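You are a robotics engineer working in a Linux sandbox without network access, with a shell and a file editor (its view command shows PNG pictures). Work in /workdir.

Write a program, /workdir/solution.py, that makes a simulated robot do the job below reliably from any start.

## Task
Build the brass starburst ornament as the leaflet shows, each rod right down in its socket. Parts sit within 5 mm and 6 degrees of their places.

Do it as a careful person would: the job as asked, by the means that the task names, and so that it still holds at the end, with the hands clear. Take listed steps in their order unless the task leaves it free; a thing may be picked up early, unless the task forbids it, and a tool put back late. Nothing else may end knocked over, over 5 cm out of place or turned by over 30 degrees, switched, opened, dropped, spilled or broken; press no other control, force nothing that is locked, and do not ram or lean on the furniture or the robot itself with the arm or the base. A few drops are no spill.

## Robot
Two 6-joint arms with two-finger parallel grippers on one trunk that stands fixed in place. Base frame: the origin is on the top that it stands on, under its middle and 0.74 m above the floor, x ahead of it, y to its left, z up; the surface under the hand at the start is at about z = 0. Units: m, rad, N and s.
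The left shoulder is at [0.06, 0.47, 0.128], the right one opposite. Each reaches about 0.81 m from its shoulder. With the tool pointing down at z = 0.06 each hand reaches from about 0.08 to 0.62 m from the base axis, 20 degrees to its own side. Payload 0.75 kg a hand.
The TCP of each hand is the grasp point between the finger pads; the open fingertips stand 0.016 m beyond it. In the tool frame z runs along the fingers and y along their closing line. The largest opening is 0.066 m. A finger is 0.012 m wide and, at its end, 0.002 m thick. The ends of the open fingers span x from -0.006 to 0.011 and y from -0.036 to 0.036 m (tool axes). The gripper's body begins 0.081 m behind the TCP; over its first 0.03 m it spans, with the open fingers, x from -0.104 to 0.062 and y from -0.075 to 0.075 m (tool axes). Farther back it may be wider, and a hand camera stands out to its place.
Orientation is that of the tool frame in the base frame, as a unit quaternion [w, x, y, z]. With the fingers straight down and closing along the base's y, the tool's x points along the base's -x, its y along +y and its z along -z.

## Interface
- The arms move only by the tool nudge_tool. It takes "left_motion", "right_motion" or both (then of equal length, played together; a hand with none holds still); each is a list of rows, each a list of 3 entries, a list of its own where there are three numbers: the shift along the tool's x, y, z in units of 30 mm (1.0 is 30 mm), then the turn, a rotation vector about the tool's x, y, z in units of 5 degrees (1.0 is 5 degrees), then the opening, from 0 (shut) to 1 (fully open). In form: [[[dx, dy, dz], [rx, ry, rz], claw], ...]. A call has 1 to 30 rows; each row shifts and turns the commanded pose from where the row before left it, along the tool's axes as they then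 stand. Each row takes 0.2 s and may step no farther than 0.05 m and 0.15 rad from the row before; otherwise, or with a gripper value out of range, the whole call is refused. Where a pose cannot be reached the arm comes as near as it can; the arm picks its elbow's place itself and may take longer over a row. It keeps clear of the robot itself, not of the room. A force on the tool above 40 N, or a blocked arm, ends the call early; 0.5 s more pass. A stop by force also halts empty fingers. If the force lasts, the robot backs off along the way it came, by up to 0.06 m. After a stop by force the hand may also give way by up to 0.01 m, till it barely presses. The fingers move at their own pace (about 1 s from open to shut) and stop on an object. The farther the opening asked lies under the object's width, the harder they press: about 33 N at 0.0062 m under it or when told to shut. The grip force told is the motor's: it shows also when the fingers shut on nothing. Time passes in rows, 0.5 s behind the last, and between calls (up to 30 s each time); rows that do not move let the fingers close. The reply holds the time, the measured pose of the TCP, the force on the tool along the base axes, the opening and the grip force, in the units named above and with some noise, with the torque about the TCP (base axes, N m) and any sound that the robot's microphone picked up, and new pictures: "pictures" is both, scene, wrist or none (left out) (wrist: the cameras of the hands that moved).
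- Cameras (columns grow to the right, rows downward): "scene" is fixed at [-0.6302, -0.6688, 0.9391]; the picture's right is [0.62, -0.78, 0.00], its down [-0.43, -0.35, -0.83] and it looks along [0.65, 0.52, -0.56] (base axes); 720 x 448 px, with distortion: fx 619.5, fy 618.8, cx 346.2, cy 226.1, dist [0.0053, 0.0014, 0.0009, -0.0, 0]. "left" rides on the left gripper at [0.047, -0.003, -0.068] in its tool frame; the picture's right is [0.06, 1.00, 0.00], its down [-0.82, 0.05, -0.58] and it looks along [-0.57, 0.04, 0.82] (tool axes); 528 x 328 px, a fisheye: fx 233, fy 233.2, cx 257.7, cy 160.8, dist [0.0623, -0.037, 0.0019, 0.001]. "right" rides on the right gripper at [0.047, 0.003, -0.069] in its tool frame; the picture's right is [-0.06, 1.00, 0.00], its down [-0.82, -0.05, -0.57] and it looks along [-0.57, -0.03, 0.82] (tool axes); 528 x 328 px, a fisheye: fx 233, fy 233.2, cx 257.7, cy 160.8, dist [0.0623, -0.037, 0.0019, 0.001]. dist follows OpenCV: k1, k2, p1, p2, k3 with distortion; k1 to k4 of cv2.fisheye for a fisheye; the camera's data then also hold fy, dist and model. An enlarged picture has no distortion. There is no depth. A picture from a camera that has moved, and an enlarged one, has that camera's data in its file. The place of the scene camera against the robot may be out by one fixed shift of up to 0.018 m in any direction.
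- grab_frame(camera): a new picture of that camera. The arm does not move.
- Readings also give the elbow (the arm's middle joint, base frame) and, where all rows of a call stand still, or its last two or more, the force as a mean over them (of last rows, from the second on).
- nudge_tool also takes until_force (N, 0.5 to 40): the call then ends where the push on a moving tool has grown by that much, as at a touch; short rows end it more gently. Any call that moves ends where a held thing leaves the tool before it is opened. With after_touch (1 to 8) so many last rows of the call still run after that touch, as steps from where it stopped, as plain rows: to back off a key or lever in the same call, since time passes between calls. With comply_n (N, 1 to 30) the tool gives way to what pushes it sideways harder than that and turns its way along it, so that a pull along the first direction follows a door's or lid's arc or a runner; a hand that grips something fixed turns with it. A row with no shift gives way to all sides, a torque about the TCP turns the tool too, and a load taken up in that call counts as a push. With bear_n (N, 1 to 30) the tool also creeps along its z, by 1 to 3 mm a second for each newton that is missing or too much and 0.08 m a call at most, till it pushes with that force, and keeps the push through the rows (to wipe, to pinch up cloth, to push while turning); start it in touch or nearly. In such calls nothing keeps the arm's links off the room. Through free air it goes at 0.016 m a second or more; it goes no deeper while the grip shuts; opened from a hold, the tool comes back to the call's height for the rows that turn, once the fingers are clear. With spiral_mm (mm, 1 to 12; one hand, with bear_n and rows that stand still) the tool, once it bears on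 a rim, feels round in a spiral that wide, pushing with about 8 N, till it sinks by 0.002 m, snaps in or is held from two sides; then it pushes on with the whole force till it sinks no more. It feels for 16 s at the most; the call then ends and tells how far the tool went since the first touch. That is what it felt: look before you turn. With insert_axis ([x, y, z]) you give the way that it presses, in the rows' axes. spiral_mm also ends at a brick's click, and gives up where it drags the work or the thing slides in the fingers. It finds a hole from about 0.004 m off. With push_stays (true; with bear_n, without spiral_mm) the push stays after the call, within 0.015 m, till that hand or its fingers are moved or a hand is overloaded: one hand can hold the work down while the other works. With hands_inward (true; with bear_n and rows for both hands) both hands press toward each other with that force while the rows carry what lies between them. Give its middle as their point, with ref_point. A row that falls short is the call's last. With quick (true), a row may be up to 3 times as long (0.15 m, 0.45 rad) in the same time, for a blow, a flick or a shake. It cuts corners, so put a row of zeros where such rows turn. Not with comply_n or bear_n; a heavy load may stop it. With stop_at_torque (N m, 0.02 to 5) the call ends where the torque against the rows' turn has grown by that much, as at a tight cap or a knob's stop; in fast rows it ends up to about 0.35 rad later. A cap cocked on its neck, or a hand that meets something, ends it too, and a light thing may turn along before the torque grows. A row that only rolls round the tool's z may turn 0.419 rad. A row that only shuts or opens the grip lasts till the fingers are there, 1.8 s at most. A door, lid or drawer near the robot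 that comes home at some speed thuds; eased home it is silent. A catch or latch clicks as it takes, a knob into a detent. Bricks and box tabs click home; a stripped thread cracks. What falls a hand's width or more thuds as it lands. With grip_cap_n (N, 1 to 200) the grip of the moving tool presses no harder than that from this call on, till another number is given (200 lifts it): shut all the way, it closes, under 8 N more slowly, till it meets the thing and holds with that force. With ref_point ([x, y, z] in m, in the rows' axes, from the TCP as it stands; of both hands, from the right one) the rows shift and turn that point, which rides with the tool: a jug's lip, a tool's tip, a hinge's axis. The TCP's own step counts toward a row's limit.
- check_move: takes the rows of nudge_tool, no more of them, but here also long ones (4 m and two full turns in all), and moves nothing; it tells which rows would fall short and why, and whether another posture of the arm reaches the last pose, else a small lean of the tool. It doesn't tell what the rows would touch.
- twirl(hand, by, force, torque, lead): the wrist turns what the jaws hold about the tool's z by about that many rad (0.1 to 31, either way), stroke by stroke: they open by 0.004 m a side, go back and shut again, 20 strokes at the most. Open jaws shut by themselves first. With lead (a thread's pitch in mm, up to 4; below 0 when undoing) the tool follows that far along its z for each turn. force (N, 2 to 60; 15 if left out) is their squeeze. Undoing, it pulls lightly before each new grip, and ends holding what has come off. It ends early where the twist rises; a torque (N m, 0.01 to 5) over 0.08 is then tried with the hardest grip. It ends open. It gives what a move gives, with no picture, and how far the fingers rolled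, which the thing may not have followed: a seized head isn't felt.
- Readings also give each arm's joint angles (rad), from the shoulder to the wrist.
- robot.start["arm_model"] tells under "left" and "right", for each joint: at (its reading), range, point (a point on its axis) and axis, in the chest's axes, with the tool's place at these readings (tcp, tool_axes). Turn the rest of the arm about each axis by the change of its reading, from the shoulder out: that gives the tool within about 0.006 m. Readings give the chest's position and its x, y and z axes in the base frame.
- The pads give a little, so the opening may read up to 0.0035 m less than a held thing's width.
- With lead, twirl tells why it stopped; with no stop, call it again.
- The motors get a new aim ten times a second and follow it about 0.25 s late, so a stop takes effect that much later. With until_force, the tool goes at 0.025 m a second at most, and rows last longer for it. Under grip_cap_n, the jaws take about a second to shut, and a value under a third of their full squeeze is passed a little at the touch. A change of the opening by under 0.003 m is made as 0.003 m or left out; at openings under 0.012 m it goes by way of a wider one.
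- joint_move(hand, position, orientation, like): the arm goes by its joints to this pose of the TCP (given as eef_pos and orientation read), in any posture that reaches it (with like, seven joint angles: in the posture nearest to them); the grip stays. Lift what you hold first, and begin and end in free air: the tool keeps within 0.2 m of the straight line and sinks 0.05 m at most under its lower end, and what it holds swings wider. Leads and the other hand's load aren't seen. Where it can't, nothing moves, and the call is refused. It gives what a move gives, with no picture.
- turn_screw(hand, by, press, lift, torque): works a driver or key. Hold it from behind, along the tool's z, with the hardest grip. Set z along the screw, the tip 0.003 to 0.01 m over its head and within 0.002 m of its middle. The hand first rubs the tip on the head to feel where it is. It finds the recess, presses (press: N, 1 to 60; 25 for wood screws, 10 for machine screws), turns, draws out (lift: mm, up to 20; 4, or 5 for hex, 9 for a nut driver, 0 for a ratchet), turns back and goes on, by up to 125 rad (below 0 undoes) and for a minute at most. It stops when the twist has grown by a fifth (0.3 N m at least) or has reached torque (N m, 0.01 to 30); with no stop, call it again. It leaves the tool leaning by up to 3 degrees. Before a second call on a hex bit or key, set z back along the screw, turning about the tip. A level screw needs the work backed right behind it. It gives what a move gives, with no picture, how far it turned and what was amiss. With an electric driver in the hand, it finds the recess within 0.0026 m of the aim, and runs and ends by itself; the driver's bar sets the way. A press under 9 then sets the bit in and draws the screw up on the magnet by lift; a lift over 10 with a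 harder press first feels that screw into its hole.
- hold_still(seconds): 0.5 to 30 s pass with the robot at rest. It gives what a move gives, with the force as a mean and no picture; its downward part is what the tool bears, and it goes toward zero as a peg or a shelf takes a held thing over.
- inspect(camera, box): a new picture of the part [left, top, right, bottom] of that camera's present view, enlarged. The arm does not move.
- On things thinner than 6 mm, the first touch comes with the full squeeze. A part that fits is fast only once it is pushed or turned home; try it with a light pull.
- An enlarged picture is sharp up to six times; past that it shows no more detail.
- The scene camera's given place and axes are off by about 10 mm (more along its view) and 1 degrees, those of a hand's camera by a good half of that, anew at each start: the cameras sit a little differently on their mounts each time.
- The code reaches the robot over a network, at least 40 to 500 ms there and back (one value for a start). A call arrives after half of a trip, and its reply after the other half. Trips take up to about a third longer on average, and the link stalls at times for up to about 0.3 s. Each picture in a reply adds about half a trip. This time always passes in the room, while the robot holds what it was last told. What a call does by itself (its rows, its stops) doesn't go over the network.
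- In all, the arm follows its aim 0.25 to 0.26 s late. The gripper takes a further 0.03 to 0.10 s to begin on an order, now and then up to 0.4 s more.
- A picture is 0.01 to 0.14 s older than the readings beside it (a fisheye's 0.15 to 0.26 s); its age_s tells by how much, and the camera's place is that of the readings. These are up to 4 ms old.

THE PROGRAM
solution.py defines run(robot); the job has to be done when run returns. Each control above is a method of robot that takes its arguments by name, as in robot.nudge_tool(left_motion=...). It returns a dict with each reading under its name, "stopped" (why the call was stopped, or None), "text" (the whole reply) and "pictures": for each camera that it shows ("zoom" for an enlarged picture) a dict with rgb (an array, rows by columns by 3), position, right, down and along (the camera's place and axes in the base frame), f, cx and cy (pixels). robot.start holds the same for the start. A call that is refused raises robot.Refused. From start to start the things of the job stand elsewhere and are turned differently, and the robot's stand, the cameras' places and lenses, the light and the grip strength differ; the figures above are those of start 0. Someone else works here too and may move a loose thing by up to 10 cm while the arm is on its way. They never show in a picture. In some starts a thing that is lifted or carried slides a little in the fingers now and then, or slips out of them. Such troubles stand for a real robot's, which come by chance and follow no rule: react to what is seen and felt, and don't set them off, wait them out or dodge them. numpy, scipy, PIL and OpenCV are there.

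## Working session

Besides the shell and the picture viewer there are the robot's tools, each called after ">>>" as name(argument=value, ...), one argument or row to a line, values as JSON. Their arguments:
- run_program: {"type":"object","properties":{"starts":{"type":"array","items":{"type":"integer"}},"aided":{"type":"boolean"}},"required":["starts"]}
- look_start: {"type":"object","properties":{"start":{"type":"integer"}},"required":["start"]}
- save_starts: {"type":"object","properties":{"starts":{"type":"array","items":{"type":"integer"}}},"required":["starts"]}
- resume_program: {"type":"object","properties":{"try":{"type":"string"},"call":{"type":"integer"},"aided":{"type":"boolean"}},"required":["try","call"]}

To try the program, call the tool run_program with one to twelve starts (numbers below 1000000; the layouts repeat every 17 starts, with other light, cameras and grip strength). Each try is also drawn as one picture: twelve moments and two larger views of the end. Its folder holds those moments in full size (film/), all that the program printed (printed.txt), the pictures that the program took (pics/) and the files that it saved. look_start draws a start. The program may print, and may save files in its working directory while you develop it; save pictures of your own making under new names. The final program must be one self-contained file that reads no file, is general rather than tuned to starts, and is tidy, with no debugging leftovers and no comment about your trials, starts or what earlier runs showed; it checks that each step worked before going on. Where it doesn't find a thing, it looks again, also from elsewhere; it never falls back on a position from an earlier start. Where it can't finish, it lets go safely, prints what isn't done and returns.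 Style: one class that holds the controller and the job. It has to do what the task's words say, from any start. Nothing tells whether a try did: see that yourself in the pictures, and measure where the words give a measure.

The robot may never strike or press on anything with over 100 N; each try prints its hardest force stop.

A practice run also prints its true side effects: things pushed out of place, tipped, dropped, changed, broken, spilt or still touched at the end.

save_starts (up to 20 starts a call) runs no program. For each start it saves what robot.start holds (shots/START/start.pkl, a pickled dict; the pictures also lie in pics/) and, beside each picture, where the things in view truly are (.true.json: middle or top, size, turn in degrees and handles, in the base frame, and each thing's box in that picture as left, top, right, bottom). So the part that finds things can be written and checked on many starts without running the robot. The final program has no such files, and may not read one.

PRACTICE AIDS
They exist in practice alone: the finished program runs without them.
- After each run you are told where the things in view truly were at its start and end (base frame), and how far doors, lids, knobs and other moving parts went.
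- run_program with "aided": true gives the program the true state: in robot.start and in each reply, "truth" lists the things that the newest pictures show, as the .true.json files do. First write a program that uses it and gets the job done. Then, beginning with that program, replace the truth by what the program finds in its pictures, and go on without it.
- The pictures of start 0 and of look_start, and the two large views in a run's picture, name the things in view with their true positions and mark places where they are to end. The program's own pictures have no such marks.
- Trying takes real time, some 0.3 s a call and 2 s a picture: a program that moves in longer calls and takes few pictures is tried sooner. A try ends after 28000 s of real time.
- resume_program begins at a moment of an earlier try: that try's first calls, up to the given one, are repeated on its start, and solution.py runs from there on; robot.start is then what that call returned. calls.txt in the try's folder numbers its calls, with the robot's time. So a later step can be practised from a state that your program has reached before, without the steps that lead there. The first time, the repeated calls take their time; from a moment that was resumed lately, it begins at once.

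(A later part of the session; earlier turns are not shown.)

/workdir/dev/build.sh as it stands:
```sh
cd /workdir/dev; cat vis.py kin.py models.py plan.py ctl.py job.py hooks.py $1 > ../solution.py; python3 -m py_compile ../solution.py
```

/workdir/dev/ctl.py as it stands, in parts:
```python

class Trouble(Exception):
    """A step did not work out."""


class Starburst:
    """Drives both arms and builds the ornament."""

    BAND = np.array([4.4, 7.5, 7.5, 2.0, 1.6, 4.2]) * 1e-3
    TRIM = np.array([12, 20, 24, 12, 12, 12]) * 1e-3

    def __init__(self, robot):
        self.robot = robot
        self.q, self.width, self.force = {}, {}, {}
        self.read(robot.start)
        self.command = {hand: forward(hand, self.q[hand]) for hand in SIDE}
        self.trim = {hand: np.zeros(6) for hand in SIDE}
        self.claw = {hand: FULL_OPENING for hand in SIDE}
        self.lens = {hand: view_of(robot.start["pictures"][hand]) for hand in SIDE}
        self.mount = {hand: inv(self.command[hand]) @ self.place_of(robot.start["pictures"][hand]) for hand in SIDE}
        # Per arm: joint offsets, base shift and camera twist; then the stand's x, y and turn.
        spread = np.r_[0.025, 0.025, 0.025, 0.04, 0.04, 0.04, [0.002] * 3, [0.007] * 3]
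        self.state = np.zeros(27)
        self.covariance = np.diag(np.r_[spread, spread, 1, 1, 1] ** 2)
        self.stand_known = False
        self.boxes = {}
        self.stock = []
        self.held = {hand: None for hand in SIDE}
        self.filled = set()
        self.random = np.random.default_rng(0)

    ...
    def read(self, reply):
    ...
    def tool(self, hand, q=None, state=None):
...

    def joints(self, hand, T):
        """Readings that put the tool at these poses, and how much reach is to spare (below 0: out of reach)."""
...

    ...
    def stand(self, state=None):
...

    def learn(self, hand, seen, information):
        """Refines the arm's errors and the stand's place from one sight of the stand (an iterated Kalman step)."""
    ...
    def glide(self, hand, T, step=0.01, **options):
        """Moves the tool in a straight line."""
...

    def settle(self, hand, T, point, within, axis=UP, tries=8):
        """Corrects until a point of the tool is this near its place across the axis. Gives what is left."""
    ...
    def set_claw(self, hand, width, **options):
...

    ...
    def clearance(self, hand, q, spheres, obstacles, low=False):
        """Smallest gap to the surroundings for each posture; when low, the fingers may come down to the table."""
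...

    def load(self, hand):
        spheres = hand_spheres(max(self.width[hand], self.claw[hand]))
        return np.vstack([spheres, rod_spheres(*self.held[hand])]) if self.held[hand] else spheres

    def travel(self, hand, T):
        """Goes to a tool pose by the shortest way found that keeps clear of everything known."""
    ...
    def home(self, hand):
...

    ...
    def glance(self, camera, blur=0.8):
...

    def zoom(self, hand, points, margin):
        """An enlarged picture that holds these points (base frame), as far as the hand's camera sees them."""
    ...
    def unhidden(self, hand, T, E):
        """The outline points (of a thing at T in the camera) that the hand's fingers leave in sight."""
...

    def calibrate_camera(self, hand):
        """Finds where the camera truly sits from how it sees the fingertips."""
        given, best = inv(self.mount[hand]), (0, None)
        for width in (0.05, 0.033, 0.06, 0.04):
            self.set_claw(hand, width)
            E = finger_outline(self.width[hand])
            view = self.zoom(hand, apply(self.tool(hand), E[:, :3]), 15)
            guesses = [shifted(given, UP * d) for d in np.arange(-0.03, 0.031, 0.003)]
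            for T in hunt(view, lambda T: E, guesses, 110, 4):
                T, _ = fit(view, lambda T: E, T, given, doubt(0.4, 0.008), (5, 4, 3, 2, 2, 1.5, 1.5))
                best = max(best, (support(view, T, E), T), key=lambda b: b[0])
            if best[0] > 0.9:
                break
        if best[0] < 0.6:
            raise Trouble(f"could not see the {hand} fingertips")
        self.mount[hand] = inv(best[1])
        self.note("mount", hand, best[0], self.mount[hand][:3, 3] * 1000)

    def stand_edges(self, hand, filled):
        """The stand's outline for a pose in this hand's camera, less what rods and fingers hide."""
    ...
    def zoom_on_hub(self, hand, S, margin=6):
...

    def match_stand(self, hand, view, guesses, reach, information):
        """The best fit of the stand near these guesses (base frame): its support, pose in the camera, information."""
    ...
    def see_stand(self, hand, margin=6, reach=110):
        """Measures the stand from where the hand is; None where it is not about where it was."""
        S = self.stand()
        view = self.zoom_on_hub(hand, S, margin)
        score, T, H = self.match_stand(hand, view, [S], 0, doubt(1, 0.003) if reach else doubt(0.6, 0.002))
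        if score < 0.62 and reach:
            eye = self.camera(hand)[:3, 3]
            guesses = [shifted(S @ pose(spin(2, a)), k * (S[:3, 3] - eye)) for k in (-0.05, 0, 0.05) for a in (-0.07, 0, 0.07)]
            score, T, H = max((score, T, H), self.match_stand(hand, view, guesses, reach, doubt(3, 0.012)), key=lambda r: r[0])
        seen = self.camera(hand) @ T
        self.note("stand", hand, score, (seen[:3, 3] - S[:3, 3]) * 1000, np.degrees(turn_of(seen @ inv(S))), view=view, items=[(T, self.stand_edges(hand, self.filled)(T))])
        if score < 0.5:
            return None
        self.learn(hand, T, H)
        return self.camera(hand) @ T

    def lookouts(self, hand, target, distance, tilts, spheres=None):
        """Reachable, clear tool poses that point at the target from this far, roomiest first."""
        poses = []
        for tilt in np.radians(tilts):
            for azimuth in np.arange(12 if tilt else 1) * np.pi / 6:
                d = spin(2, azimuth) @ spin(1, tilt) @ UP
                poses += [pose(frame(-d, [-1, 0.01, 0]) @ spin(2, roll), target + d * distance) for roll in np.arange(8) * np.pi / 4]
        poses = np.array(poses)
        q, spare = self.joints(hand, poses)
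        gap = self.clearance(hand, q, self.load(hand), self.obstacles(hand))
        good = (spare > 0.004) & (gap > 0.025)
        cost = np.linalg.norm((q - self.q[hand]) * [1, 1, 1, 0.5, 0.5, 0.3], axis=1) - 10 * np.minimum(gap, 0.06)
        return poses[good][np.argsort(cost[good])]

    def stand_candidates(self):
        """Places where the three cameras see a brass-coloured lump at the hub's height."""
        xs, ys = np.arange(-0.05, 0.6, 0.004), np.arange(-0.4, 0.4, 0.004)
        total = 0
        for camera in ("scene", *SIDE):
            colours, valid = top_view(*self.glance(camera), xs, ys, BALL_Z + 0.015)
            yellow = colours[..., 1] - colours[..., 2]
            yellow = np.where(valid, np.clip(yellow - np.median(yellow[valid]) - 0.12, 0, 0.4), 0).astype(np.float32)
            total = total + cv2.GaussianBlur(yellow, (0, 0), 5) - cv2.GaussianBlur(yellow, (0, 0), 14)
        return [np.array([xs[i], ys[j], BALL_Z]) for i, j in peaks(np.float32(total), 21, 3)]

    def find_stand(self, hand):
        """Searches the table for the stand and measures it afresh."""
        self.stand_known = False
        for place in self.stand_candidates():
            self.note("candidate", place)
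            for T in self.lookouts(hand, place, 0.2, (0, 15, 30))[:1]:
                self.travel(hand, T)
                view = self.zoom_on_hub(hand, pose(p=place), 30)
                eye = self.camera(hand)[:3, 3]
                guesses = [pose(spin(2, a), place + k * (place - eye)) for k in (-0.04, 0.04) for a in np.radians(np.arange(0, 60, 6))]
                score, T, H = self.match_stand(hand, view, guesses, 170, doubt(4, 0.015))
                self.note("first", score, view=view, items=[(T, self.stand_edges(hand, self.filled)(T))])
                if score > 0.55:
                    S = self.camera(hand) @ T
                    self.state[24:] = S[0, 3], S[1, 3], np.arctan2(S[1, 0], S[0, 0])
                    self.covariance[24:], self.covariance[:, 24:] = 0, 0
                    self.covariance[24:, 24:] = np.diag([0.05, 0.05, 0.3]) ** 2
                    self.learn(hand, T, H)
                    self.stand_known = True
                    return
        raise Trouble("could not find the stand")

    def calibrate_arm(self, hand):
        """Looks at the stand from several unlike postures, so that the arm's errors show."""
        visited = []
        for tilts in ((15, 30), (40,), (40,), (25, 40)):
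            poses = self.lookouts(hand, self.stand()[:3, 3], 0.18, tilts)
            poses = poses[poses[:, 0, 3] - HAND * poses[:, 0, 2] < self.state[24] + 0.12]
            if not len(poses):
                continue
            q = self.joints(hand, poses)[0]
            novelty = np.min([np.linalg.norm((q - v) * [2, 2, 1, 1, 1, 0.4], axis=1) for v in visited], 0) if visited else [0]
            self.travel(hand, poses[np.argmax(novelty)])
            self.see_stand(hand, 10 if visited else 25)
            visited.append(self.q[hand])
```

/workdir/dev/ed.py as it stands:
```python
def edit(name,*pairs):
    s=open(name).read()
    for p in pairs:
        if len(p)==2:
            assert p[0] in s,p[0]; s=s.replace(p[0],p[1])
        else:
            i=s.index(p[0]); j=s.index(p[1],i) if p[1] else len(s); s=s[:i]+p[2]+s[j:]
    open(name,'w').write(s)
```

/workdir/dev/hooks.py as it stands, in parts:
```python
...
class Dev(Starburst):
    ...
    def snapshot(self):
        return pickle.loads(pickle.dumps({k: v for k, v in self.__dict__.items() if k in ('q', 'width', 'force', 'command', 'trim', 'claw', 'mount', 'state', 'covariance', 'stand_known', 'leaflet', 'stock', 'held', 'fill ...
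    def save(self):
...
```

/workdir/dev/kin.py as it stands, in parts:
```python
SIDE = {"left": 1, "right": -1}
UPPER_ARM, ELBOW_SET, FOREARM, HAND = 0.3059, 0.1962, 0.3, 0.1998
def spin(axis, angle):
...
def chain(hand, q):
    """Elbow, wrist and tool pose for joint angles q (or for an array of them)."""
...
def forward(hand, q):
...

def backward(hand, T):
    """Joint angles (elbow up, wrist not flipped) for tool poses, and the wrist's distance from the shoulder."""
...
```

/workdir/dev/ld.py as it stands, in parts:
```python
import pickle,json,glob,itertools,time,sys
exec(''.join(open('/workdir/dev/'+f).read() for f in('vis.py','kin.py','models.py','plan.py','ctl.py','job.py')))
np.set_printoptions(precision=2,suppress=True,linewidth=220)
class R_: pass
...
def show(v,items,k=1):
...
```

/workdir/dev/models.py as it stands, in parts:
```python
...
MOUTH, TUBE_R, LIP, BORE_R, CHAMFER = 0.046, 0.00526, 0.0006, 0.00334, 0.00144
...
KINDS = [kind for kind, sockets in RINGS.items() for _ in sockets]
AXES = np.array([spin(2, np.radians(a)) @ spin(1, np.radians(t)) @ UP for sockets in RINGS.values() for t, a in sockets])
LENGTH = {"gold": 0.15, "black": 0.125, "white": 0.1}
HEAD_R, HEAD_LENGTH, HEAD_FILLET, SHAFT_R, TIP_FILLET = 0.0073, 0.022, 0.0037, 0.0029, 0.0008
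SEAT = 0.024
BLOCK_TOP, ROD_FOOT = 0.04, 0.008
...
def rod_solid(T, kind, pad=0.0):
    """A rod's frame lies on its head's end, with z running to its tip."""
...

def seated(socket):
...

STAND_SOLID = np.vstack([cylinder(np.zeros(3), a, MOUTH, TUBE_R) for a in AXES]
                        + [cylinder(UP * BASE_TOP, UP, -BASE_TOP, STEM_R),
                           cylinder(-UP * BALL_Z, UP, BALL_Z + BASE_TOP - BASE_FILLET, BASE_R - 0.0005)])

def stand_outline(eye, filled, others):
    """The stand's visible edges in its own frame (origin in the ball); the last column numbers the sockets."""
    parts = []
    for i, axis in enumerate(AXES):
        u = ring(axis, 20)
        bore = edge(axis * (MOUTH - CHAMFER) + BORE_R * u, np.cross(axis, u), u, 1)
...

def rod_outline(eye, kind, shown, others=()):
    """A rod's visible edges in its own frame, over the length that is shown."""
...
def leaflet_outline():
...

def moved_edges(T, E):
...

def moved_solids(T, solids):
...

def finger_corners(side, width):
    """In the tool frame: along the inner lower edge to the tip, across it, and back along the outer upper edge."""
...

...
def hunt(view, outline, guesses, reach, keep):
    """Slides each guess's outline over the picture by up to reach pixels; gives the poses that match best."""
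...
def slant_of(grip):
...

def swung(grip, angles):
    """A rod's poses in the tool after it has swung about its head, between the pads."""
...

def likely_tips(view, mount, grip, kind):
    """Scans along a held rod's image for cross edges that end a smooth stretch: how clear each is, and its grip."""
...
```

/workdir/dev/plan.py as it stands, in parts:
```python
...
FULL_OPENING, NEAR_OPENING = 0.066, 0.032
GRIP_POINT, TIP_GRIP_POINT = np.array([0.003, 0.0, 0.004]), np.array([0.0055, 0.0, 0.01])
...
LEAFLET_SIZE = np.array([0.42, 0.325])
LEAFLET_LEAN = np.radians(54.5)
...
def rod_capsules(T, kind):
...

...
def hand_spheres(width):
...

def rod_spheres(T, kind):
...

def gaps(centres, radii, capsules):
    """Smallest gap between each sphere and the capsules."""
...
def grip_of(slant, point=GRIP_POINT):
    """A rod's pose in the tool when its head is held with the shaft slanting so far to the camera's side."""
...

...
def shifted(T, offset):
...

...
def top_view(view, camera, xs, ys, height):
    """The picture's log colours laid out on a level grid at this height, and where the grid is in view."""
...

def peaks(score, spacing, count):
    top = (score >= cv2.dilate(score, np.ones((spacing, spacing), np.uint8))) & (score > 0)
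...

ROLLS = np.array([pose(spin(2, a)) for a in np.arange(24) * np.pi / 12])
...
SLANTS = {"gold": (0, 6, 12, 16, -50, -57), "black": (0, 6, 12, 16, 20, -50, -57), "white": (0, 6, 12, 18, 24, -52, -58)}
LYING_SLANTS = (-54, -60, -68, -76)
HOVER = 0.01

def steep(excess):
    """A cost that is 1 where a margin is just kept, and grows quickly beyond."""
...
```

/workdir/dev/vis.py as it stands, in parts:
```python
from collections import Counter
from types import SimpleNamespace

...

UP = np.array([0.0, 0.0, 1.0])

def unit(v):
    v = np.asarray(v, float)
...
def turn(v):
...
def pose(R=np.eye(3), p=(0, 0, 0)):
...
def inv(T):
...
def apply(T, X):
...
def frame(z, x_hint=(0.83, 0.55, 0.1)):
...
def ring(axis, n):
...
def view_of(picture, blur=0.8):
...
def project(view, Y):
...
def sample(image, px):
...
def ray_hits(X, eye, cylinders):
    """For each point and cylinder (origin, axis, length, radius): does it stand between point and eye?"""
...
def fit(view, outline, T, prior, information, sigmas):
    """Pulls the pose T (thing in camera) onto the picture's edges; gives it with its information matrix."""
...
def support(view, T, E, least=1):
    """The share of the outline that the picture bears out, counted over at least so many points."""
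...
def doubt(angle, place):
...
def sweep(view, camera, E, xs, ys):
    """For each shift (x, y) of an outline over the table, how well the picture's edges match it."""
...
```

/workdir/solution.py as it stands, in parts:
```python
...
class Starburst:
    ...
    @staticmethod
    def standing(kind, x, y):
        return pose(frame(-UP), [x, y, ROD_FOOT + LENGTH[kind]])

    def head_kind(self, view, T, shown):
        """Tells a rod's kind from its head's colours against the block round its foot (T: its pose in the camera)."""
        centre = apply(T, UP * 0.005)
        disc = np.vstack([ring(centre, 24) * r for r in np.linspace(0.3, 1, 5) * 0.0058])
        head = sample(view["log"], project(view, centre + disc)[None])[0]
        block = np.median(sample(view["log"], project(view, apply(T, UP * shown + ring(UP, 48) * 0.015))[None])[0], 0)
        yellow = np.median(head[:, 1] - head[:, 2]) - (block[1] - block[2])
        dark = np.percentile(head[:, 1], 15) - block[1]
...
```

```bash
cd /workdir/dev && cat > e1.py <<'E'
from ed import edit
edit('ctl.py',
('''class Trouble(Exception):
    """A step did not work out."""


''',''),
('''"""Drives both arms and builds the ornament."""''','''"""Drives both arms and builds the ornament. A step that does not work out raises RuntimeError."""'''),
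('''        self.stand_known = False
        self.boxes = {}
        self.stock = []
        self.held = {hand: None for hand in SIDE}
        self.filled = set()
''','''        self.prepared = self.stand_known = self.stand_moved = self.reviewed = False
        self.boxes, self.sites = {}, {hand: [] for hand in SIDE}
        self.stock, self.filled = [], set()
        self.held = {hand: None for hand in SIDE}
        self.working, self.target, self.last_seen = "left", 0, np.zeros(3)
'''),
('''    def load(self, hand):''','''    def take_turn(self, hand):
        """Clears the way for this hand by parking the other."""
        if hand != self.working:
            self.travel(self.working, self.home(self.working))
            self.working = hand

    def load(self, hand):'''),
('''        for width in (0.05, 0.033, 0.06, 0.04):
            self.set_claw(hand, width)
''','''        for width, aside in ((0.05, 0), (0.033, 0), (0.06, -0.05), (0.04, -0.1)):
            if aside:
                self.travel(hand, shifted(self.home(hand), [0, aside * SIDE[hand], 0.01]))
            self.set_claw(hand, width)
'''),
('''        if score < 0.5:
            return None
''','''        if score < (0.5 if reach else 0.42):
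            return None
'''),
('    def lookouts(','    def stand_candidates','''    def lookouts(self, hand, target, distance, tilts, aside=0.0):
        """Reachable, clear tool poses that point at the target (or aside of it) from this far, handiest first."""
        poses = []
        for tilt in np.radians(tilts):
            for azimuth in np.arange(12 if tilt else 1) * np.pi / 6:
                d = spin(2, azimuth) @ spin(1, tilt) @ UP
                poses += [pose(frame(-d, [-1, 0.01, 0]) @ spin(2, roll), target + d * distance)
                          for roll in np.arange(8) * np.pi / 4]
        poses = np.array(poses) @ pose(p=[aside, 0, 0])
        q, spare = self.joints(hand, poses)
        gap = self.clearance(hand, q, self.load(hand), self.obstacles(hand))
        good = (spare > 0.004) & (gap > 0.025)
        cost = np.linalg.norm((q - self.q[hand]) * [1, 1, 1, 0.5, 0.5, 0.3], axis=1) - 10 * np.minimum(gap, 0.06)
        return poses[good][np.argsort(cost[good])]

    def look_anew(self, hand, poses, eyes):
        """Goes to the handiest of these poses that is far from the viewpoints had so far, and adds its own."""
        if not len(poses):
            raise RuntimeError("found no place to look from")
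        places = (poses @ self.mount[hand])[:, :3, 3]
        novelty = np.min([np.linalg.norm(places - eye, axis=1) for eye in eyes], 0) if eyes else np.ones(1)
        self.travel(hand, poses[np.argmax(novelty > 0.8 * novelty.max())])
        eyes.append(self.camera(hand)[:3, 3])

'''),
('    def find_stand(',None,'''    def find_stand(self, hand):
        """Searches the table for the stand and measures it afresh."""
        self.stand_known = False
        turns = self.state[26] + np.radians(np.arange(-27, 28, 6))
        for tilts in ((0, 15, 30), (30,)):
            for place in self.stand_candidates():
                self.note("candidate", place)
                for T in self.lookouts(hand, place, 0.25 if self.filled else 0.2, tilts)[:1]:
                    self.travel(hand, T)
                    view = self.zoom_on_hub(hand, pose(p=place), 30)
                    eye = self.camera(hand)[:3, 3]
                    guesses = [pose(spin(2, a), place + k * (place - eye)) for k in (-0.04, 0.04) for a in turns]
                    score, T, H = self.match_stand(hand, view, guesses, 170, doubt(4, 0.015))
                    self.note("first", score, view=view, items=[(T, self.stand_edges(hand, self.filled)(T))])
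                    if score > 0.55:
                        S = self.camera(hand) @ T
                        self.state[24:] = S[0, 3], S[1, 3], np.arctan2(S[1, 0], S[0, 0])
                        self.covariance[24:], self.covariance[:, 24:] = 0, 0
                        self.covariance[24:, 24:] = np.diag([0.05, 0.05, 0.3]) ** 2
                        self.learn(hand, T, H)
                        self.stand_known, self.stand_moved = True, False
                        return
        raise RuntimeError("could not find the stand")

    def calibrate_arm(self, hand):
        """Looks at the stand from several unlike postures, so that the arm's errors show."""
        visited, sights = [], 0
        for tilts in ((15, 30), (40,), (40,), (25, 40)):
            poses = self.lookouts(hand, self.stand()[:3, 3], 0.18, tilts)
            poses = poses[poses[:, 0, 3] - HAND * poses[:, 0, 2] < self.state[24] + 0.12]
            if len(poses):
                q = self.joints(hand, poses)[0]
                novelty = [np.linalg.norm((q - v) * [2, 2, 1, 1, 1, 0.4], axis=1) for v in visited]
                self.travel(hand, poses[np.argmax(np.min(novelty, 0)) if visited else 0])
                sights += self.see_stand(hand, 10 if sights else 25) is not None
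                visited.append(self.q[hand])
        if sights < 2:
            raise RuntimeError(f"the {hand} camera did not see the stand")

'''),
('Trouble','RuntimeError'))
edit('models.py',
('def stand_outline(','''def standing(kind, x, y):
    return pose(frame(-UP), [x, y, ROD_FOOT + LENGTH[kind]])

def lying(kind, middle, heading, head_height, tip_height):
    """A rod's pose when its ends rest at these heights; its y axis is level."""
    slope = np.arcsin((tip_height - head_height) / LENGTH[kind])
    R = spin(2, heading) @ spin(1, np.pi / 2 - slope)
    return pose(R, np.r_[middle[:2] - R[:2, 2] * LENGTH[kind] / 2, head_height])

def stand_outline('''))
edit('plan.py',
('def peaks(','''def level_view(view, camera, place, hidden, size=520, grain=0.0005):
    """The picture as if taken straight down from the same spot, without the edges of these capsules; and its camera."""
    steps, eye = (np.arange(size) - size / 2) * grain, camera[:3, 3]
    colours, valid = top_view(view, camera, place[0] + steps, place[1] - steps, 0)
    cx, cy = size / 2 + (eye - place)[:2] * [1, -1] / grain
    level = view_of(dict(rgb=np.exp(colours).transpose(1, 0, 2).copy(), f=eye[2] / grain, cx=cx, cy=cy), 0.5)
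    above = pose(frame(-UP, [1, 0, 0]), eye)
    blank = cv2.dilate(np.uint8(~valid.T), np.ones((7, 7), np.uint8))
    for part in hidden:
        ends = apply(inv(above), part[:6].reshape(2, 3))
        if ends[:, 2].min() > 0.05:
            a, b = np.round(project(level, ends)).astype(int).tolist()
            cv2.line(blank, a, b, 1, int(2 * (part[6] + 0.003) * level["f"] / ends[:, 2].min()))
    level["gx"][blank > 0] = level["gy"][blank > 0] = 0
    return level, above

def peaks('''),
('HOVER = 0.01','''RESTING_HEIGHTS = ((HEAD_R, SHAFT_R), (BLOCK_TOP + HEAD_R, BLOCK_TOP + SHAFT_R), (0.055, SHAFT_R), (HEAD_R, 0.055))
HOVER = 0.01
SETBACKS = 15'''))
edit('hooks.py',("'leaflet', 'stock', 'held', 'filled', 'loose'","'boxes', 'stock', 'held', 'filled', 'sites', 'working', 'target', 'last_seen', 'prepared', 'reviewed', 'stand_moved'"))
E
python3 e1.py
cat > job.py <<'E'
    def open_view(self, hand, blur):
        """A whole picture of the hand's camera with the edges of the open fingers and of the lens's rim taken out."""
        view, camera = self.glance(hand, blur)
        tips = project(view, apply(inv(self.mount[hand]), [finger_corners(s, self.width[hand])[1] for s in (1, -1)]))
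        x, y = np.meshgrid(*map(np.arange, view["size"]))
        below = y - tips[:, 1].min() + 8
        free = (below < 0) | (abs(x - tips[:, 0].mean()) < 0.35 * np.ptp(tips[:, 0]) + 0.2 * below)
        free &= np.hypot(x - view["cx"], y - view["cy"]) < 0.93 * view["cx"]
        view["gx"][~free] = view["gy"][~free] = 0
        return view, camera

    def find_leaflet(self, hand):
        """Looks for the leaflet ahead of this hand, so that the arms can keep clear of it."""
        self.claw[hand], views = FULL_OPENING, []
        for pitch, x, y in ((0.35, 0.3, 0.36), (0.75, 0.33, 0.43)):
            self.travel(hand, pose(frame([np.sin(pitch), 0, -np.cos(pitch)], [-1, 0, 0]), [x, y * SIDE[hand], 0.34]))
            views.append(self.open_view(hand, 2.0))
        xs, ys = np.arange(0.25, 0.65, 0.005), SIDE[hand] * np.arange(0.1, 0.6, 0.005)
        best = 0, None
        for yaw in np.radians(np.arange(-126, -53, 2)):
            T = pose(spin(2, yaw) @ spin(0, LEAFLET_LEAN))
            score = sum(sweep(view, camera, moved_edges(T, leaflet_outline()), xs, ys) for view, camera in views)
            i, j = np.unravel_index(score.argmax(), score.shape)
            best = max(best, (score[i, j], shifted(T, [xs[i], ys[j], 0])), key=lambda b: b[0])
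        [self.note("leaflet", hand, best[0], apply(best[1], [0, LEAFLET_SIZE[1] / 2, 0]), np.degrees(np.arctan2(best[1][1, 0], best[1][0, 0])), view=view, items=[(inv(camera) @ best[1], leaflet_outline())]) for view, camera in views]
        if best[0] > 0.2:
            self.boxes["leaflet"] = best[1] @ pose(p=[0, LEAFLET_SIZE[1] / 2, -0.1]), np.r_[LEAFLET_SIZE / 2, 0.1] + 0.01

    # Finding rods

    def rod_edges(self, hand, kind, shown, others=()):
        """A rod's outline for a pose in this hand's camera, less what the fingers and other solids hide."""
        base = inv(self.camera(hand))

        def outline(T):
            solids = [moved_solids(inv(T) @ base, np.vstack(others))] if len(others) else []
            return self.unhidden(hand, T, rod_outline(inv(T)[:3, 3], kind, shown, solids))
        return outline

    @staticmethod
    def fit_rod(view, outline, guess, information, reach=0):
        """Fits a rod near a guess (pose in the camera): the fit's support and the pose."""
        starts = [guess]
        if reach:
            leans = np.radians([-2.8, -1.4, 0, 1.4, 2.8])
            starts += hunt(view, outline, [shifted(guess, k * guess[:3, 3]) @ pose(turn([a, b, 0]))
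                                           for k in (-0.05, 0, 0.05) for a in leans for b in leans], reach, 6)
        fits = [fit(view, outline, T, T, information, (4, 3, 2.5, 2, 1.5, 1.5))[0] for T in starts]
        return max(((support(view, T, outline(T), 40), T) for T in fits), key=lambda f: f[0])

    @staticmethod
    def head_kind(view, T, shown):
        """Tells a rod's kind from its head's colours against the block round its foot (T: its pose in the camera)."""
        centre = apply(T, UP * 0.005)
        disc = np.vstack([ring(centre, 24) * r for r in np.linspace(0.3, 1, 5) * 0.0058])
        head, block = [sample(view["log"], project(view, X)[None])[0]
                       for X in (centre + disc, apply(T, UP * shown + ring(UP, 48) * 0.015))]
        yellow = np.median(head[:, 1] - head[:, 2]) - (np.median(block[:, 1]) - np.median(block[:, 2]))
        dark = np.percentile(head[:, 1], 15) - np.median(block[:, 1])
        return "gold" if yellow > 0.1 else "black" if dark < -0.3 else "white"

    def spot_standing(self, hand, middle):
        """The rods that the hand's camera sees standing round a place, each with its support."""
        view = self.zoom(hand, middle + CORNERS * [0.08, 0.13, 0.04], 8)
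        camera, offsets, found = self.camera(hand), np.arange(-0.17, 0.17, 0.0015), []
        for kind, length in LENGTH.items():
            T, shown = standing(kind, *middle[:2]), length + ROD_FOOT - BLOCK_TOP
            outline = self.rod_edges(hand, kind, shown)
            E = moved_edges(T, rod_outline(apply(inv(T), camera[:3, 3]), kind, shown)[::4])
            for i, j in peaks(sweep(view, camera, E, offsets, offsets) - 0.1, 15, 14):
                guess = inv(camera) @ shifted(T, [offsets[i], offsets[j], 0])
                share, seen = self.fit_rod(view, outline, guess, doubt(0.8, 0.002))
                if share > 0.66 and self.head_kind(view, seen, shown) == kind:
                    place = standing(kind, *apply(camera @ seen, UP * 0.01)[:2])
                    found.append((share, SimpleNamespace(kind=kind, pose=place, shown=shown, rest=hand)))
        self.note("spot", hand, " ".join(f"{r.kind[0]}{s:.2f}@{r.pose[0, 3]:.3f},{r.pose[1, 3]:.3f}" for s, r in found), view=view, items=[(inv(camera) @ r.pose, self.rod_edges(hand, r.kind, r.shown)(inv(camera) @ r.pose)) for s, r in found])
        return found

    def survey(self, hand, looks):
        """Lists the rods in the block on this hand's side, from one steep look and some slanting ones."""
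        self.take_turn(hand)
        self.claw[hand] = FULL_OPENING
        self.travel(hand, self.home(hand))
        middle, found, eyes = np.array([0.29, 0.33 * SIDE[hand], 0.085]), [], [self.camera(hand)[:3, 3]]
        for look in range(looks):
            if look:
                poses = self.lookouts(hand, middle, 0.22, (20, 35))
                self.look_anew(hand, poses[abs(poses[:, 1, 1]) > 0.6], eyes)
            found += self.spot_standing(hand, middle)
            rods = []
            for _, rod in sorted(found, key=lambda f: -f[0]):
                if all(np.linalg.norm((rod.pose - other.pose)[:2, 3]) > 0.03 for other in rods):
                    rods.append(rod)
            self.stock = [rod for rod in self.stock if rod.rest != hand] + rods
            if len(rods) > 2:
                middle[:2] = np.mean([rod.pose[:2, 3] for rod in rods], 0)
        self.sites[hand] += [rod.pose[:2, 3] for rod in rods]
        if self.sites[hand]:
            centre, size, angle = cv2.minAreaRect(np.float32(self.sites[hand]) * 1000)
            self.boxes[hand] = (pose(spin(2, np.radians(angle)), np.r_[centre, 0] / 1000),
                                np.r_[np.array(size) / 2000 + 0.025, BLOCK_TOP])
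        self.note("stock", hand, [rod.kind for rod in rods])

    def spot_lying(self, hand, kind, place):
        """The best match for a rod that lies round a place on the table: its support and its pose."""
        view, camera = self.zoom(hand, place + CORNERS * [0.12, 0.12, 0], 0), self.camera(hand)
        known = [(rod.pose, rod.kind) for rod in self.stock] + [(self.stand() @ seated(i), KINDS[i]) for i in self.filled]
        level, above = level_view(view, camera, place, [part for rod in known for part in rod_capsules(*rod)])
        solids = [moved_solids(self.stand(), STAND_SOLID)] + [rod_solid(*rod, 0.002) for rod in known]
        outline, best = self.rod_edges(hand, kind, LENGTH[kind], solids), (0, None)
        for heights in RESTING_HEIGHTS:
            guesses = [inv(above) @ lying(kind, place, heading, *heights) for heading in np.radians(np.arange(0, 360, 3))]
            for T in hunt(level, lambda T: rod_outline(inv(T)[:3, 3], kind, LENGTH[kind]), guesses, 240, 5):
                _, T = self.fit_rod(view, outline, inv(camera) @ above @ T, doubt(3, 0.005))
                E = outline(T)
                head = E[:, 2] <= HEAD_LENGTH
                score = 0.6 * support(view, T, E[head], 60) + 0.4 * support(view, T, E[~head], 60)
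                best = max(best, (score, camera @ T), key=lambda b: b[0])
        self.note("lying", hand, place, best[0], apply(best[1], np.outer([0.011, LENGTH[kind]], UP)).ravel() * 1000, view=view, items=[(inv(camera) @ best[1], outline(inv(camera) @ best[1]))])
        return best

    def look_down(self, place, distance, tilts):
        """Brings a free hand's camera over a place on the table, if one can get there. Gives that hand."""
        for hand in sorted(SIDE, key=lambda h: -place[1] * SIDE[h] - 0.1 * (h == self.working)):
            self.claw[hand] = FULL_OPENING
            poses = self.lookouts(hand, place, distance, tilts, 0.2 * distance)
            if len(poses) and place[1] * SIDE[hand] > -0.15:
                self.take_turn(hand)
                self.travel(hand, poses[0])
                return hand
        return None

    def search_table(self, kind):
        """Looks for a fallen rod, outward from where it was last known, and makes sure of it from close by."""
        places = [np.array([x, y, 0]) for x in np.arange(0, 0.6, 0.13) for y in np.arange(-0.52, 0.5, 0.13)]
        places.sort(key=lambda place: np.linalg.norm(place - self.last_seen))
        for tilts in ((0, 15, 30), (40,)):
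            for place in [self.last_seen * [1, 1, 0]] + places:
                for distance, least in ((0.26, 0.55), (0.2, 0.65)):
                    hand = self.look_down(place, distance, tilts)
                    score, T = self.spot_lying(hand, kind, place) if hand else (0, None)
                    if score < least:
                        break
                    place = apply(T, UP * 0.04) * [1, 1, 0]
                else:
                    T = pose(frame(T[:3, 2], -UP), T[:3, 3])
                    self.stock.append(SimpleNamespace(kind=kind, pose=T, shown=LENGTH[kind], rest="table"))
                    return

    def see_socket(self, hand, view, S, socket):
        """How far the rod in a socket stands proud, by this picture; None where it shows no rod there."""
        kind, camera = KINDS[socket], self.camera(hand)
        others = [rod_solid(S @ seated(i), KINDS[i], 0.001) for i in self.filled - {socket}]
        outline = self.rod_edges(hand, kind, LENGTH[kind] + SEAT - MOUTH, others)
        guesses = [inv(camera) @ S @ seated(socket) @ pose(p=-lift * UP) for lift in np.arange(0, 0.022, 0.003)]
        fits = [self.fit_rod(view, outline, T, doubt(1.5, 0.003)) for T in guesses[:1] + hunt(view, outline, guesses, 30, 3)]
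        score, T = max(fits, key=lambda f: f[0])
        seen = inv(S) @ camera @ T
        lift = np.linalg.norm(seen[:3, 3]) - SEAT - LENGTH[kind]
        askew = np.linalg.norm(np.cross(unit(seen[:3, 3]), AXES[socket]))
        E = outline(T)
        head = support(view, T, E[E[:, 2] <= HEAD_LENGTH], 40)
        self.note("socket", socket, score, head, lift * 1000, np.degrees(askew), **(dict(view=view, items=[(T, E)]) if socket == self.target else {}))
        return lift if min(score, head) > 0.5 and askew < 0.09 and abs(lift - 0.01) < 0.02 else None

    def review(self):
        """Looks at the ornament from several sides to learn which sockets hold a rod, and which of these stand proud."""
        hand, lifts, eyes = self.working, [[] for _ in KINDS], []
        self.claw[hand] = FULL_OPENING
        for look in range(5):
            if look >= 2 and all(len(seen) >= 2 for i, seen in enumerate(lifts) if seen or i in self.filled):
                break
            self.look_anew(hand, self.lookouts(hand, self.stand()[:3, 3] + 0.07 * UP, 0.2, (15, 30, 45), 0.04), eyes)
            S = self.see_stand(hand)
            if S is not None:
                view = self.zoom(hand, [apply(S @ seated(i), -0.025 * UP) for i in range(len(KINDS))] + [S[:3, 3]], 6)
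                for socket, seen in enumerate(lifts):
                    seen += [lift for lift in [self.see_socket(hand, view, S, socket)] if lift is not None]
        if self.filled and not any(lifts):
            self.stand_moved = True
            raise RuntimeError("the ornament is not where it was")
        present = {i for i, seen in enumerate(lifts) if len(seen) + (i in self.filled) >= 2}
        self.filled = {i for i in present if min(lifts[i]) < 0.005}
        self.stock = [rod for rod in self.stock if rod.rest != "socket"]
        for i in present - self.filled:
            self.stock.append(SimpleNamespace(kind=KINDS[i], pose=self.stand() @ seated(i) @ pose(p=-np.median(lifts[i]) * UP),
                                              shown=LENGTH[KINDS[i]] + SEAT - MOUTH, rest="socket"))
        self.reviewed = True
        self.note("REVIEW", sorted(self.filled), sorted(present - self.filled), [np.round(np.array(s) * 1000).tolist() for s in lifts])

    def empty(self, kind):
        return [i for i, other in enumerate(KINDS) if other == kind and i not in self.filled]

    def lacking(self, kind):
        return sum(rod.kind == kind for rod in self.stock) < len(self.empty(kind))

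    def restock(self, kind):
        """Looks for rods that are not accounted for: in the ornament, in the blocks and on the table."""
        if self.held_once and not self.reviewed:
            self.review()
        for hand in sorted(SIDE, key=lambda h: h != self.working):
            if self.lacking(kind):
                self.survey(hand, 3)
        if self.lacking(kind):
            self.search_table(kind)
        if self.lacking(kind):
            raise RuntimeError(f"a {kind}-tipped rod is nowhere to be seen")

    def note(self, *words, view=None, items=()): pass

    # Choosing a way

    def grasp(self, hand, rod, grip, like=None):
        """The best way to take a rod with this grip, with the wrist about like this: its cost, and the tool's pose."""
        flat = rod.rest == "table"
        grasps = rod.pose @ ROLLS @ inv(grip)
        lifted = shifted(grasps, 0.05 * (UP if flat else -rod.pose[:3, 2]))
        q, spare = self.joints(hand, np.array([grasps, grasps @ pose(p=-0.045 * UP), lifted]))
        gap = self.clearance(hand, q, hand_spheres(NEAR_OPENING), self.obstacles(hand, rod, False), flat).min(0)
        cost = steep(0.01 - spare.min(0)) + steep(0.014 - gap) + 50 * flat * grasps[:, 2, 1] ** 2
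        if like is not None:
            cost += 0.2 * np.linalg.norm((q[0] - like) * [0, 0, 0, 1, 1, 0.5], axis=1)
        best = np.argmin(cost)
        self.last = spare.min(0)[best], gap[best]
        return cost[best], grasps[best]

    def approach(self, hand, socket, grip, filled, rod=None):
        """The best way to bring a rod to a socket with this grip: its cost, and the tool's pose over the socket."""
        S = self.stand()
        obstacles = np.vstack([self.obstacles(hand, rod, False)]
                              + [rod_capsules(S @ seated(i), KINDS[i]) for i in filled - self.filled])
        solids = np.vstack([STAND_SOLID[-1:]] + [rod_solid(seated(i), KINDS[i], 0.002) for i in filled])
        mouth = np.outer(MOUTH + np.linspace(-0.005, 0.015, 5), AXES[socket])
        down = S @ seated(socket) @ ROLLS @ inv(grip)
        hover = shifted(down, S[:3, :3] @ AXES[socket] * (MOUTH + HOVER - SEAT))
        q, spare = self.joints(hand, np.array([down, hover]))
        gap = self.clearance(hand, q, hand_spheres(NEAR_OPENING), obstacles).min(0)
        eyes = apply(inv(S), (hover @ self.mount[hand])[:, :3, 3])
        hidden = np.array([ray_hits(mouth, eye, solids).any(1).mean() for eye in eyes])
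        cost = steep(0.016 - spare.min(0)) + steep(0.016 - gap) + 2 * hidden + 0.05 * (q[1][:, [3, 5]] ** 2).sum(1)
        best = np.argmin(cost)
        self.last = spare.min(0)[best], gap[best], q[1][best]
        return cost[best], hover[best]

    def way(self, rod, socket, filled):
        """The best hand and grip to bring a rod to a socket: the cost, the hand, the grip and the pose over the socket."""
        flat, ways = rod.rest == "table", []
        for hand in (hand for hand in SIDE if rod.pose[1, 3] * SIDE[hand] > -0.2):
            for slant in LYING_SLANTS if flat else SLANTS[rod.kind]:
                grip = grip_of(slant, TIP_GRIP_POINT if flat else GRIP_POINT)
                cost, hover = self.approach(hand, socket, grip, filled, rod)
                cost += self.grasp(hand, rod, grip)[0] + min((slant / 18) ** 2, 2.5 + abs(slant) / 30)
                ways.append((cost, hand, grip, hover))
        return min(ways, key=lambda way: way[0])

    def choose(self, kind):
        """Pairs a ring's rods with its empty sockets. Gives the pair to do next: stray rods and hard sockets first."""
        rods, sockets = [rod for rod in self.stock if rod.kind == kind], self.empty(kind)
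        ways = [[self.way(rod, i, self.filled | set(sockets) - {i}) for i in sockets] for rod in rods]
        costs = np.array([[way[0] for way in row] for row in ways])
        i, j = max(zip(*linear_sum_assignment(costs)),
                   key=lambda p: (rods[p[0]].rest not in SIDE, ways[p[0]][p[1]][1] == self.working, costs[p]))
        return rods[i], sockets[j]

    # Taking a rod

    def pick(self, hand, rod, grip, like):
        """Takes a rod by its head, looking twice on the way down, and lifts it."""
        flat = rod.rest == "table"
        cost, grasp = self.grasp(hand, rod, grip, like)
        self.note("PICK", hand, rod.kind, rod.rest, rod.pose[:3, 3], np.degrees(slant_of(grip)), cost, *self.last)
        if cost > TOO_TIGHT:
            raise RuntimeError("there is no room to take the rod")
        self.claw[hand] = NEAR_OPENING
        self.travel(hand, grasp @ pose(p=-0.045 * UP))
        self.stock = [other for other in self.stock if other is not rod]
        self.last_seen, self.reviewed, seen = rod.pose[:3, 3], False, rod.pose
        try:
            for back, reach in ((0.012, 170), (0, 20)):
                view = self.zoom(hand, apply(seen, np.outer([0, rod.shown], UP)), 42 if back else 28)
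                outline, camera = self.rod_edges(hand, rod.kind, rod.shown), self.camera(hand)
                score, T = self.fit_rod(view, outline, inv(camera) @ seen, doubt(3 if flat else 1.2, 0.004), reach)
                self.note("pick", score, ((camera @ T)[:3, 3] - seen[:3, 3]) * 1000, np.degrees((camera @ T)[:3, 2] - seen[:3, 2]), view=view, items=[(T, outline(T))])
                seen = camera @ T
                if score < 0.5 or abs(seen[2, 3] - rod.pose[2, 3]) > (0.02 if flat else 0.012):
                    raise RuntimeError("the rod is not where it was")
                grasp = pose(frame(seen[:3, 2], (grasp @ grip)[:3, 0]), seen[:3, 3]) @ inv(grip)
                self.glide(hand, grasp @ pose(p=-back * UP))
            self.settle(hand, grasp, GRIP_POINT, 0.0007)
            self.note("left", (apply(inv(self.tool(hand)), grasp[:3, 3])) * 1000, self.force[hand])
            self.set_claw(hand, 0.0)
            if not 0.01 < self.width[hand] < 0.017:
                raise RuntimeError("the fingers missed the rod's head")
        except RuntimeError:
            self.set_claw(hand, NEAR_OPENING)
            self.glide(hand, grasp @ pose(p=-0.045 * UP))
            raise
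        self.held[hand] = swung(inv(self.tool(hand)) @ seen, 0), rod.kind
        self.glide(hand, shifted(self.tool(hand), 0.05 * (UP if flat else -seen[:3, 2])), 0.005)
        self.see_held(hand, 0)

    def see_held(self, hand, swing):
        """Measures how the rod lies in the fingers, where it may have swung by so many degrees. Tells if that worked."""
        (before, kind), mount = self.held[hand], self.mount[hand]
        length, limits = LENGTH[kind], swung(before, np.radians([-swing - 7, 0, swing + 7]))
        view = self.zoom(hand, apply(self.tool(hand), [apply(T, UP * s) for T in limits for s in (0, length)]), 22)
        whole, fits = self.rod_edges(hand, kind, length), [(0, before)]

        def upper(T, share=0.6):
            E = whole(T)
            return E[E[:, 2] <= max(share * length, HEAD_LENGTH)]

        for start in swung(before, np.radians(np.arange(-swing, swing + 1, 10))):
            _, rough = self.fit_rod(view, upper, inv(mount) @ start, doubt(2, 0.002), 60 if swing else 0)
            for clearness, grip in likely_tips(view, mount, mount @ rough, kind):
                T, _ = fit(view, whole, inv(mount) @ grip, inv(mount) @ grip, doubt(1, 0.0015), (3, 2, 1.5, 1.5, 1.5))
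                fits.append((support(view, T, upper(T, 0), 25) + 0.4 * min(clearness / 3, 1), swung(mount @ T, 0)))
        score, grip = max(fits, key=lambda f: f[0])
        moved = apply(grip, UP * length) - apply(before, UP * length)
        self.note("held", score, swing, apply(grip, UP * 0.011) * 1000, np.degrees([slant_of(grip), grip[1, 2]]), "tipmove", moved * 1000, self.width[hand], [(round(float(f[0]), 2), round(float(np.degrees(slant_of(f[1]))), 1)) for f in sorted(fits, key=lambda f: -f[0])[1:3]], view=view, items=[(inv(mount) @ grip, whole(inv(mount) @ grip))])
        if score < (0.7 if np.linalg.norm(moved) < 0.0015 else 0.9):
            return False
        self.held[hand] = grip, kind
        return True

    def confirm_held(self, hand):
        """Checks that the rod has not slid since it was measured, and takes in its sideways lean."""
        (grip, kind), mount = self.held[hand], self.mount[hand]
        view = self.zoom(hand, apply(self.tool(hand) @ grip, np.outer([0, LENGTH[kind]], UP)), 22)
        whole = self.rod_edges(hand, kind, LENGTH[kind])

        def outline(T):
            E = whole(T)
            return E[E[:, 2] < LENGTH[kind] - 0.004]

        T = inv(mount) @ grip
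        lean = np.r_[T[:3, 0], 0, 0, 0]
        information = np.linalg.inv(np.linalg.inv(doubt(0.03, 0.0001)) + np.outer(lean, lean) * 0.02 ** 2)
        T, _ = fit(view, outline, T, T, information, (4, 3, 2, 1.5, 1.5))
        E = outline(T)
        swings = [slant_of(other) - slant_of(grip) for _, other in likely_tips(view, mount, mount @ T, kind)]
        self.note("confirm", support(view, T, E[E[:, 2] <= HEAD_LENGTH]), np.degrees(swings), (apply(mount @ T, UP * LENGTH[kind]) - apply(grip, UP * LENGTH[kind])) * 1000, view=view, items=[(T, E)])
        if support(view, T, E[E[:, 2] <= HEAD_LENGTH]) < 0.3 or min(np.abs(swings), default=1) > np.radians(0.4):
            return False
        self.held[hand] = swung(mount @ T, 0), kind
        return True

    def lay_down(self, hand):
        """Lays the held rod on a free part of the table: its tip touches first, then trails until the head is down."""
        grip, kind = self.held[hand]
        slant = slant_of(grip)
        level = min(slant, np.radians(-58)) if slant < 0.1 else max(slant, np.radians(66))
        flat = swung(grip, level - slant)
        height = LENGTH[kind] * np.sin(min(abs(level - slant) + 0.2, np.pi / 2)) + 0.02
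        rods = np.array([lying(kind, np.array([x, y * SIDE[hand]]), heading, 0.013, 0.013) for x in np.arange(0.15, 0.5, 0.04)
                         for y in np.arange(-0.12, 0.25, 0.04) for heading in np.arange(12) * np.pi / 6])
        ends, run = rods @ pose(spin(2, np.pi * (level < 0))) @ inv(flat), 1.4 * height * rods[:, :3, 2]
        ramp = np.array([shifted(ends, k * (run + height * UP)) for k in (1, 0.5, 0)] + [shifted(ends, run)])
        q, spare = self.joints(hand, ramp)
        spheres = np.vstack([hand_spheres(NEAR_OPENING), rod_spheres(flat, kind)])
        gap = self.clearance(hand, q, spheres, self.obstacles(hand), True).min(0)
        room = gaps(rods[:, :3, 3], 0, self.obstacles(hand, arms=False))
        best = np.argmin(steep(0.02 - spare[:3].min(0)) + steep(0.02 - gap) - 5 * np.minimum(room, 0.12))
        self.note("LAY", hand, np.degrees([slant, level]), rods[best][:3, 3], rods[best][:3, 2], spare[:3, best], gap[best], room[best])
        self.travel(hand, ramp[0, best])
        self.glide(hand, ends[best], 0.005)
        self.set_claw(hand, NEAR_OPENING)
        self.held[hand], self.last_seen = None, apply(rods[best], UP * 0.04)
        self.glide(hand, shifted(self.tool(hand), 0.06 * UP))

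    # Setting a rod

    def gate(self, hand, hover, axis):
        """A roomy pose near the hover pose that shows the whole hub, and the rod's tip clear of it."""
        S, (grip, kind), n = self.stand(), self.held[hand], 3000
        spread = self.random.uniform(0, 1, (n, 1))
        poses = np.tile(hover, (n, 1, 1))
        poses[:, :3, :3] = turn(0.45 * spread * self.random.normal(size=(n, 3))) @ hover[:3, :3]
        poses[:, :3, 3] += 0.02 * (axis + UP) + (0.03 + 0.04 * spread) * self.random.normal(size=(n, 3))
        q, spare = self.joints(hand, poses)
        gap = self.clearance(hand, q, self.load(hand), self.obstacles(hand))
        cameras = poses @ self.mount[hand]
        hub = np.einsum("nij,ni->nj", cameras[:, :3, :3], S[:3, 3] - cameras[:, :3, 3])
        px = project(self.lens[hand], hub)
        sight = unit(apply(inv(self.mount[hand]) @ grip, UP * LENGTH[kind]))
        cost = (np.linalg.norm((q - self.joints(hand, hover)[0]) * [2, 2, 2, 1, 1, 0.5], axis=1)
                + 1000 * np.maximum(0.004 - spare, 0) + 150 * np.maximum(0.03 - gap, 0)
                + 0.05 * np.maximum(abs(px - [self.lens[hand]["cx"], 75]) - [130, 35], 0).sum(1)
                + 50 * np.maximum(0.05 - np.linalg.norm(np.cross(hub, sight), axis=1), 0))
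        best = np.argmin(cost)
        self.note("gate", cost[best], spare[best], gap[best], px[best], np.linalg.norm(np.cross(hub[best], sight)))
        return poses[best]

    def feed(self, hand, hole):
        """Brings the held rod's tip into a hole (origin in its mouth, z outward) and down to its floor, or out again."""
        (grip, kind), trim, depth = self.held[hand], self.trim[hand], MOUTH - SEAT
        axis, tip = hole[:3, 2], apply(grip, UP * LENGTH[kind])
        flush = pose(frame(-axis, (self.tool(hand) @ grip)[:3, 0]), hole[:3, 3] + axis * LENGTH[kind]) @ inv(grip)

        def tip_place():
            self.note("  tip", apply(inv(hole) @ self.tool(hand), tip) * 1000, self.force[hand] @ axis)
            return apply(inv(hole) @ self.tool(hand), tip)

        def lower(goals, step, enough, aside):
            for goal in goals:
                self.glide(hand, shifted(flush, axis * goal), step)
                x, y, z = tip_place()
                if np.hypot(x, y) > aside:
                    return False
                if z < enough:
                    return True
            return z < enough + 0.0018

        down = False
        try:
            self.settle(hand, shifted(flush, axis * 0.007), tip, 0.0015, grip[:3, 2])
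            off = self.settle(hand, shifted(flush, axis * 0.0035), tip, 0.0006, grip[:3, 2], 14)
            self.note("  off", off * 1000, apply(inv(hole) @ self.tool(hand), tip) * 1000)
            if off < 0.0013 and lower((-0.004, -0.006, -0.008, -0.01), 0.002, -0.0045, 0.0025):
                lower((-depth / 2, 0.004 - depth), 0.003, -depth, 0.004)
                down = lower(-depth - np.array([0.002, 0.0035, 0.005]), 0.003, 0.0012 - depth, 0.004)
        finally:
            self.note("feed", down)
            if not down:
                self.trim[hand] = trim
                self.glide(hand, shifted(self.tool(hand), axis * max(HOVER - tip_place()[2], 0.003)), 0.004)
        return down

    def insert(self, hand):
        """Sets the held rod in its socket and lets go. Tells whether it got that far."""
        kind, misses = self.held[hand][1], 0
        for _ in range(6):
            ways = {i: self.approach(hand, i, self.held[hand][0], self.filled) for i in self.empty(kind)}
            socket = self.target = min(ways, key=lambda i: ways[i][0] + 20 * (i != self.target))
            self.note("INSERT", hand, socket, self.approach(hand, socket, self.held[hand][0], self.filled)[0], *self.last[:2])
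            if ways[socket][0] > TOO_TIGHT:
                return False
            self.travel(hand, self.gate(hand, ways[socket][1], self.stand()[:3, :3] @ AXES[socket]))
            if self.see_stand(hand) is None and self.see_stand(hand, 25) is None:
                self.stand_moved = True
                raise RuntimeError("the stand is not where it was")
            if not (self.see_held(hand, 0) or self.see_held(hand, 30)):
                continue
            cost, hover = self.approach(hand, socket, self.held[hand][0], self.filled)
            if cost > TOO_TIGHT:
                continue
            self.travel(hand, hover)
            S = self.see_stand(hand, reach=0)
            if S is None or not self.confirm_held(hand):
                continue
            hole = S @ pose(frame(AXES[socket]), AXES[socket] * MOUTH)
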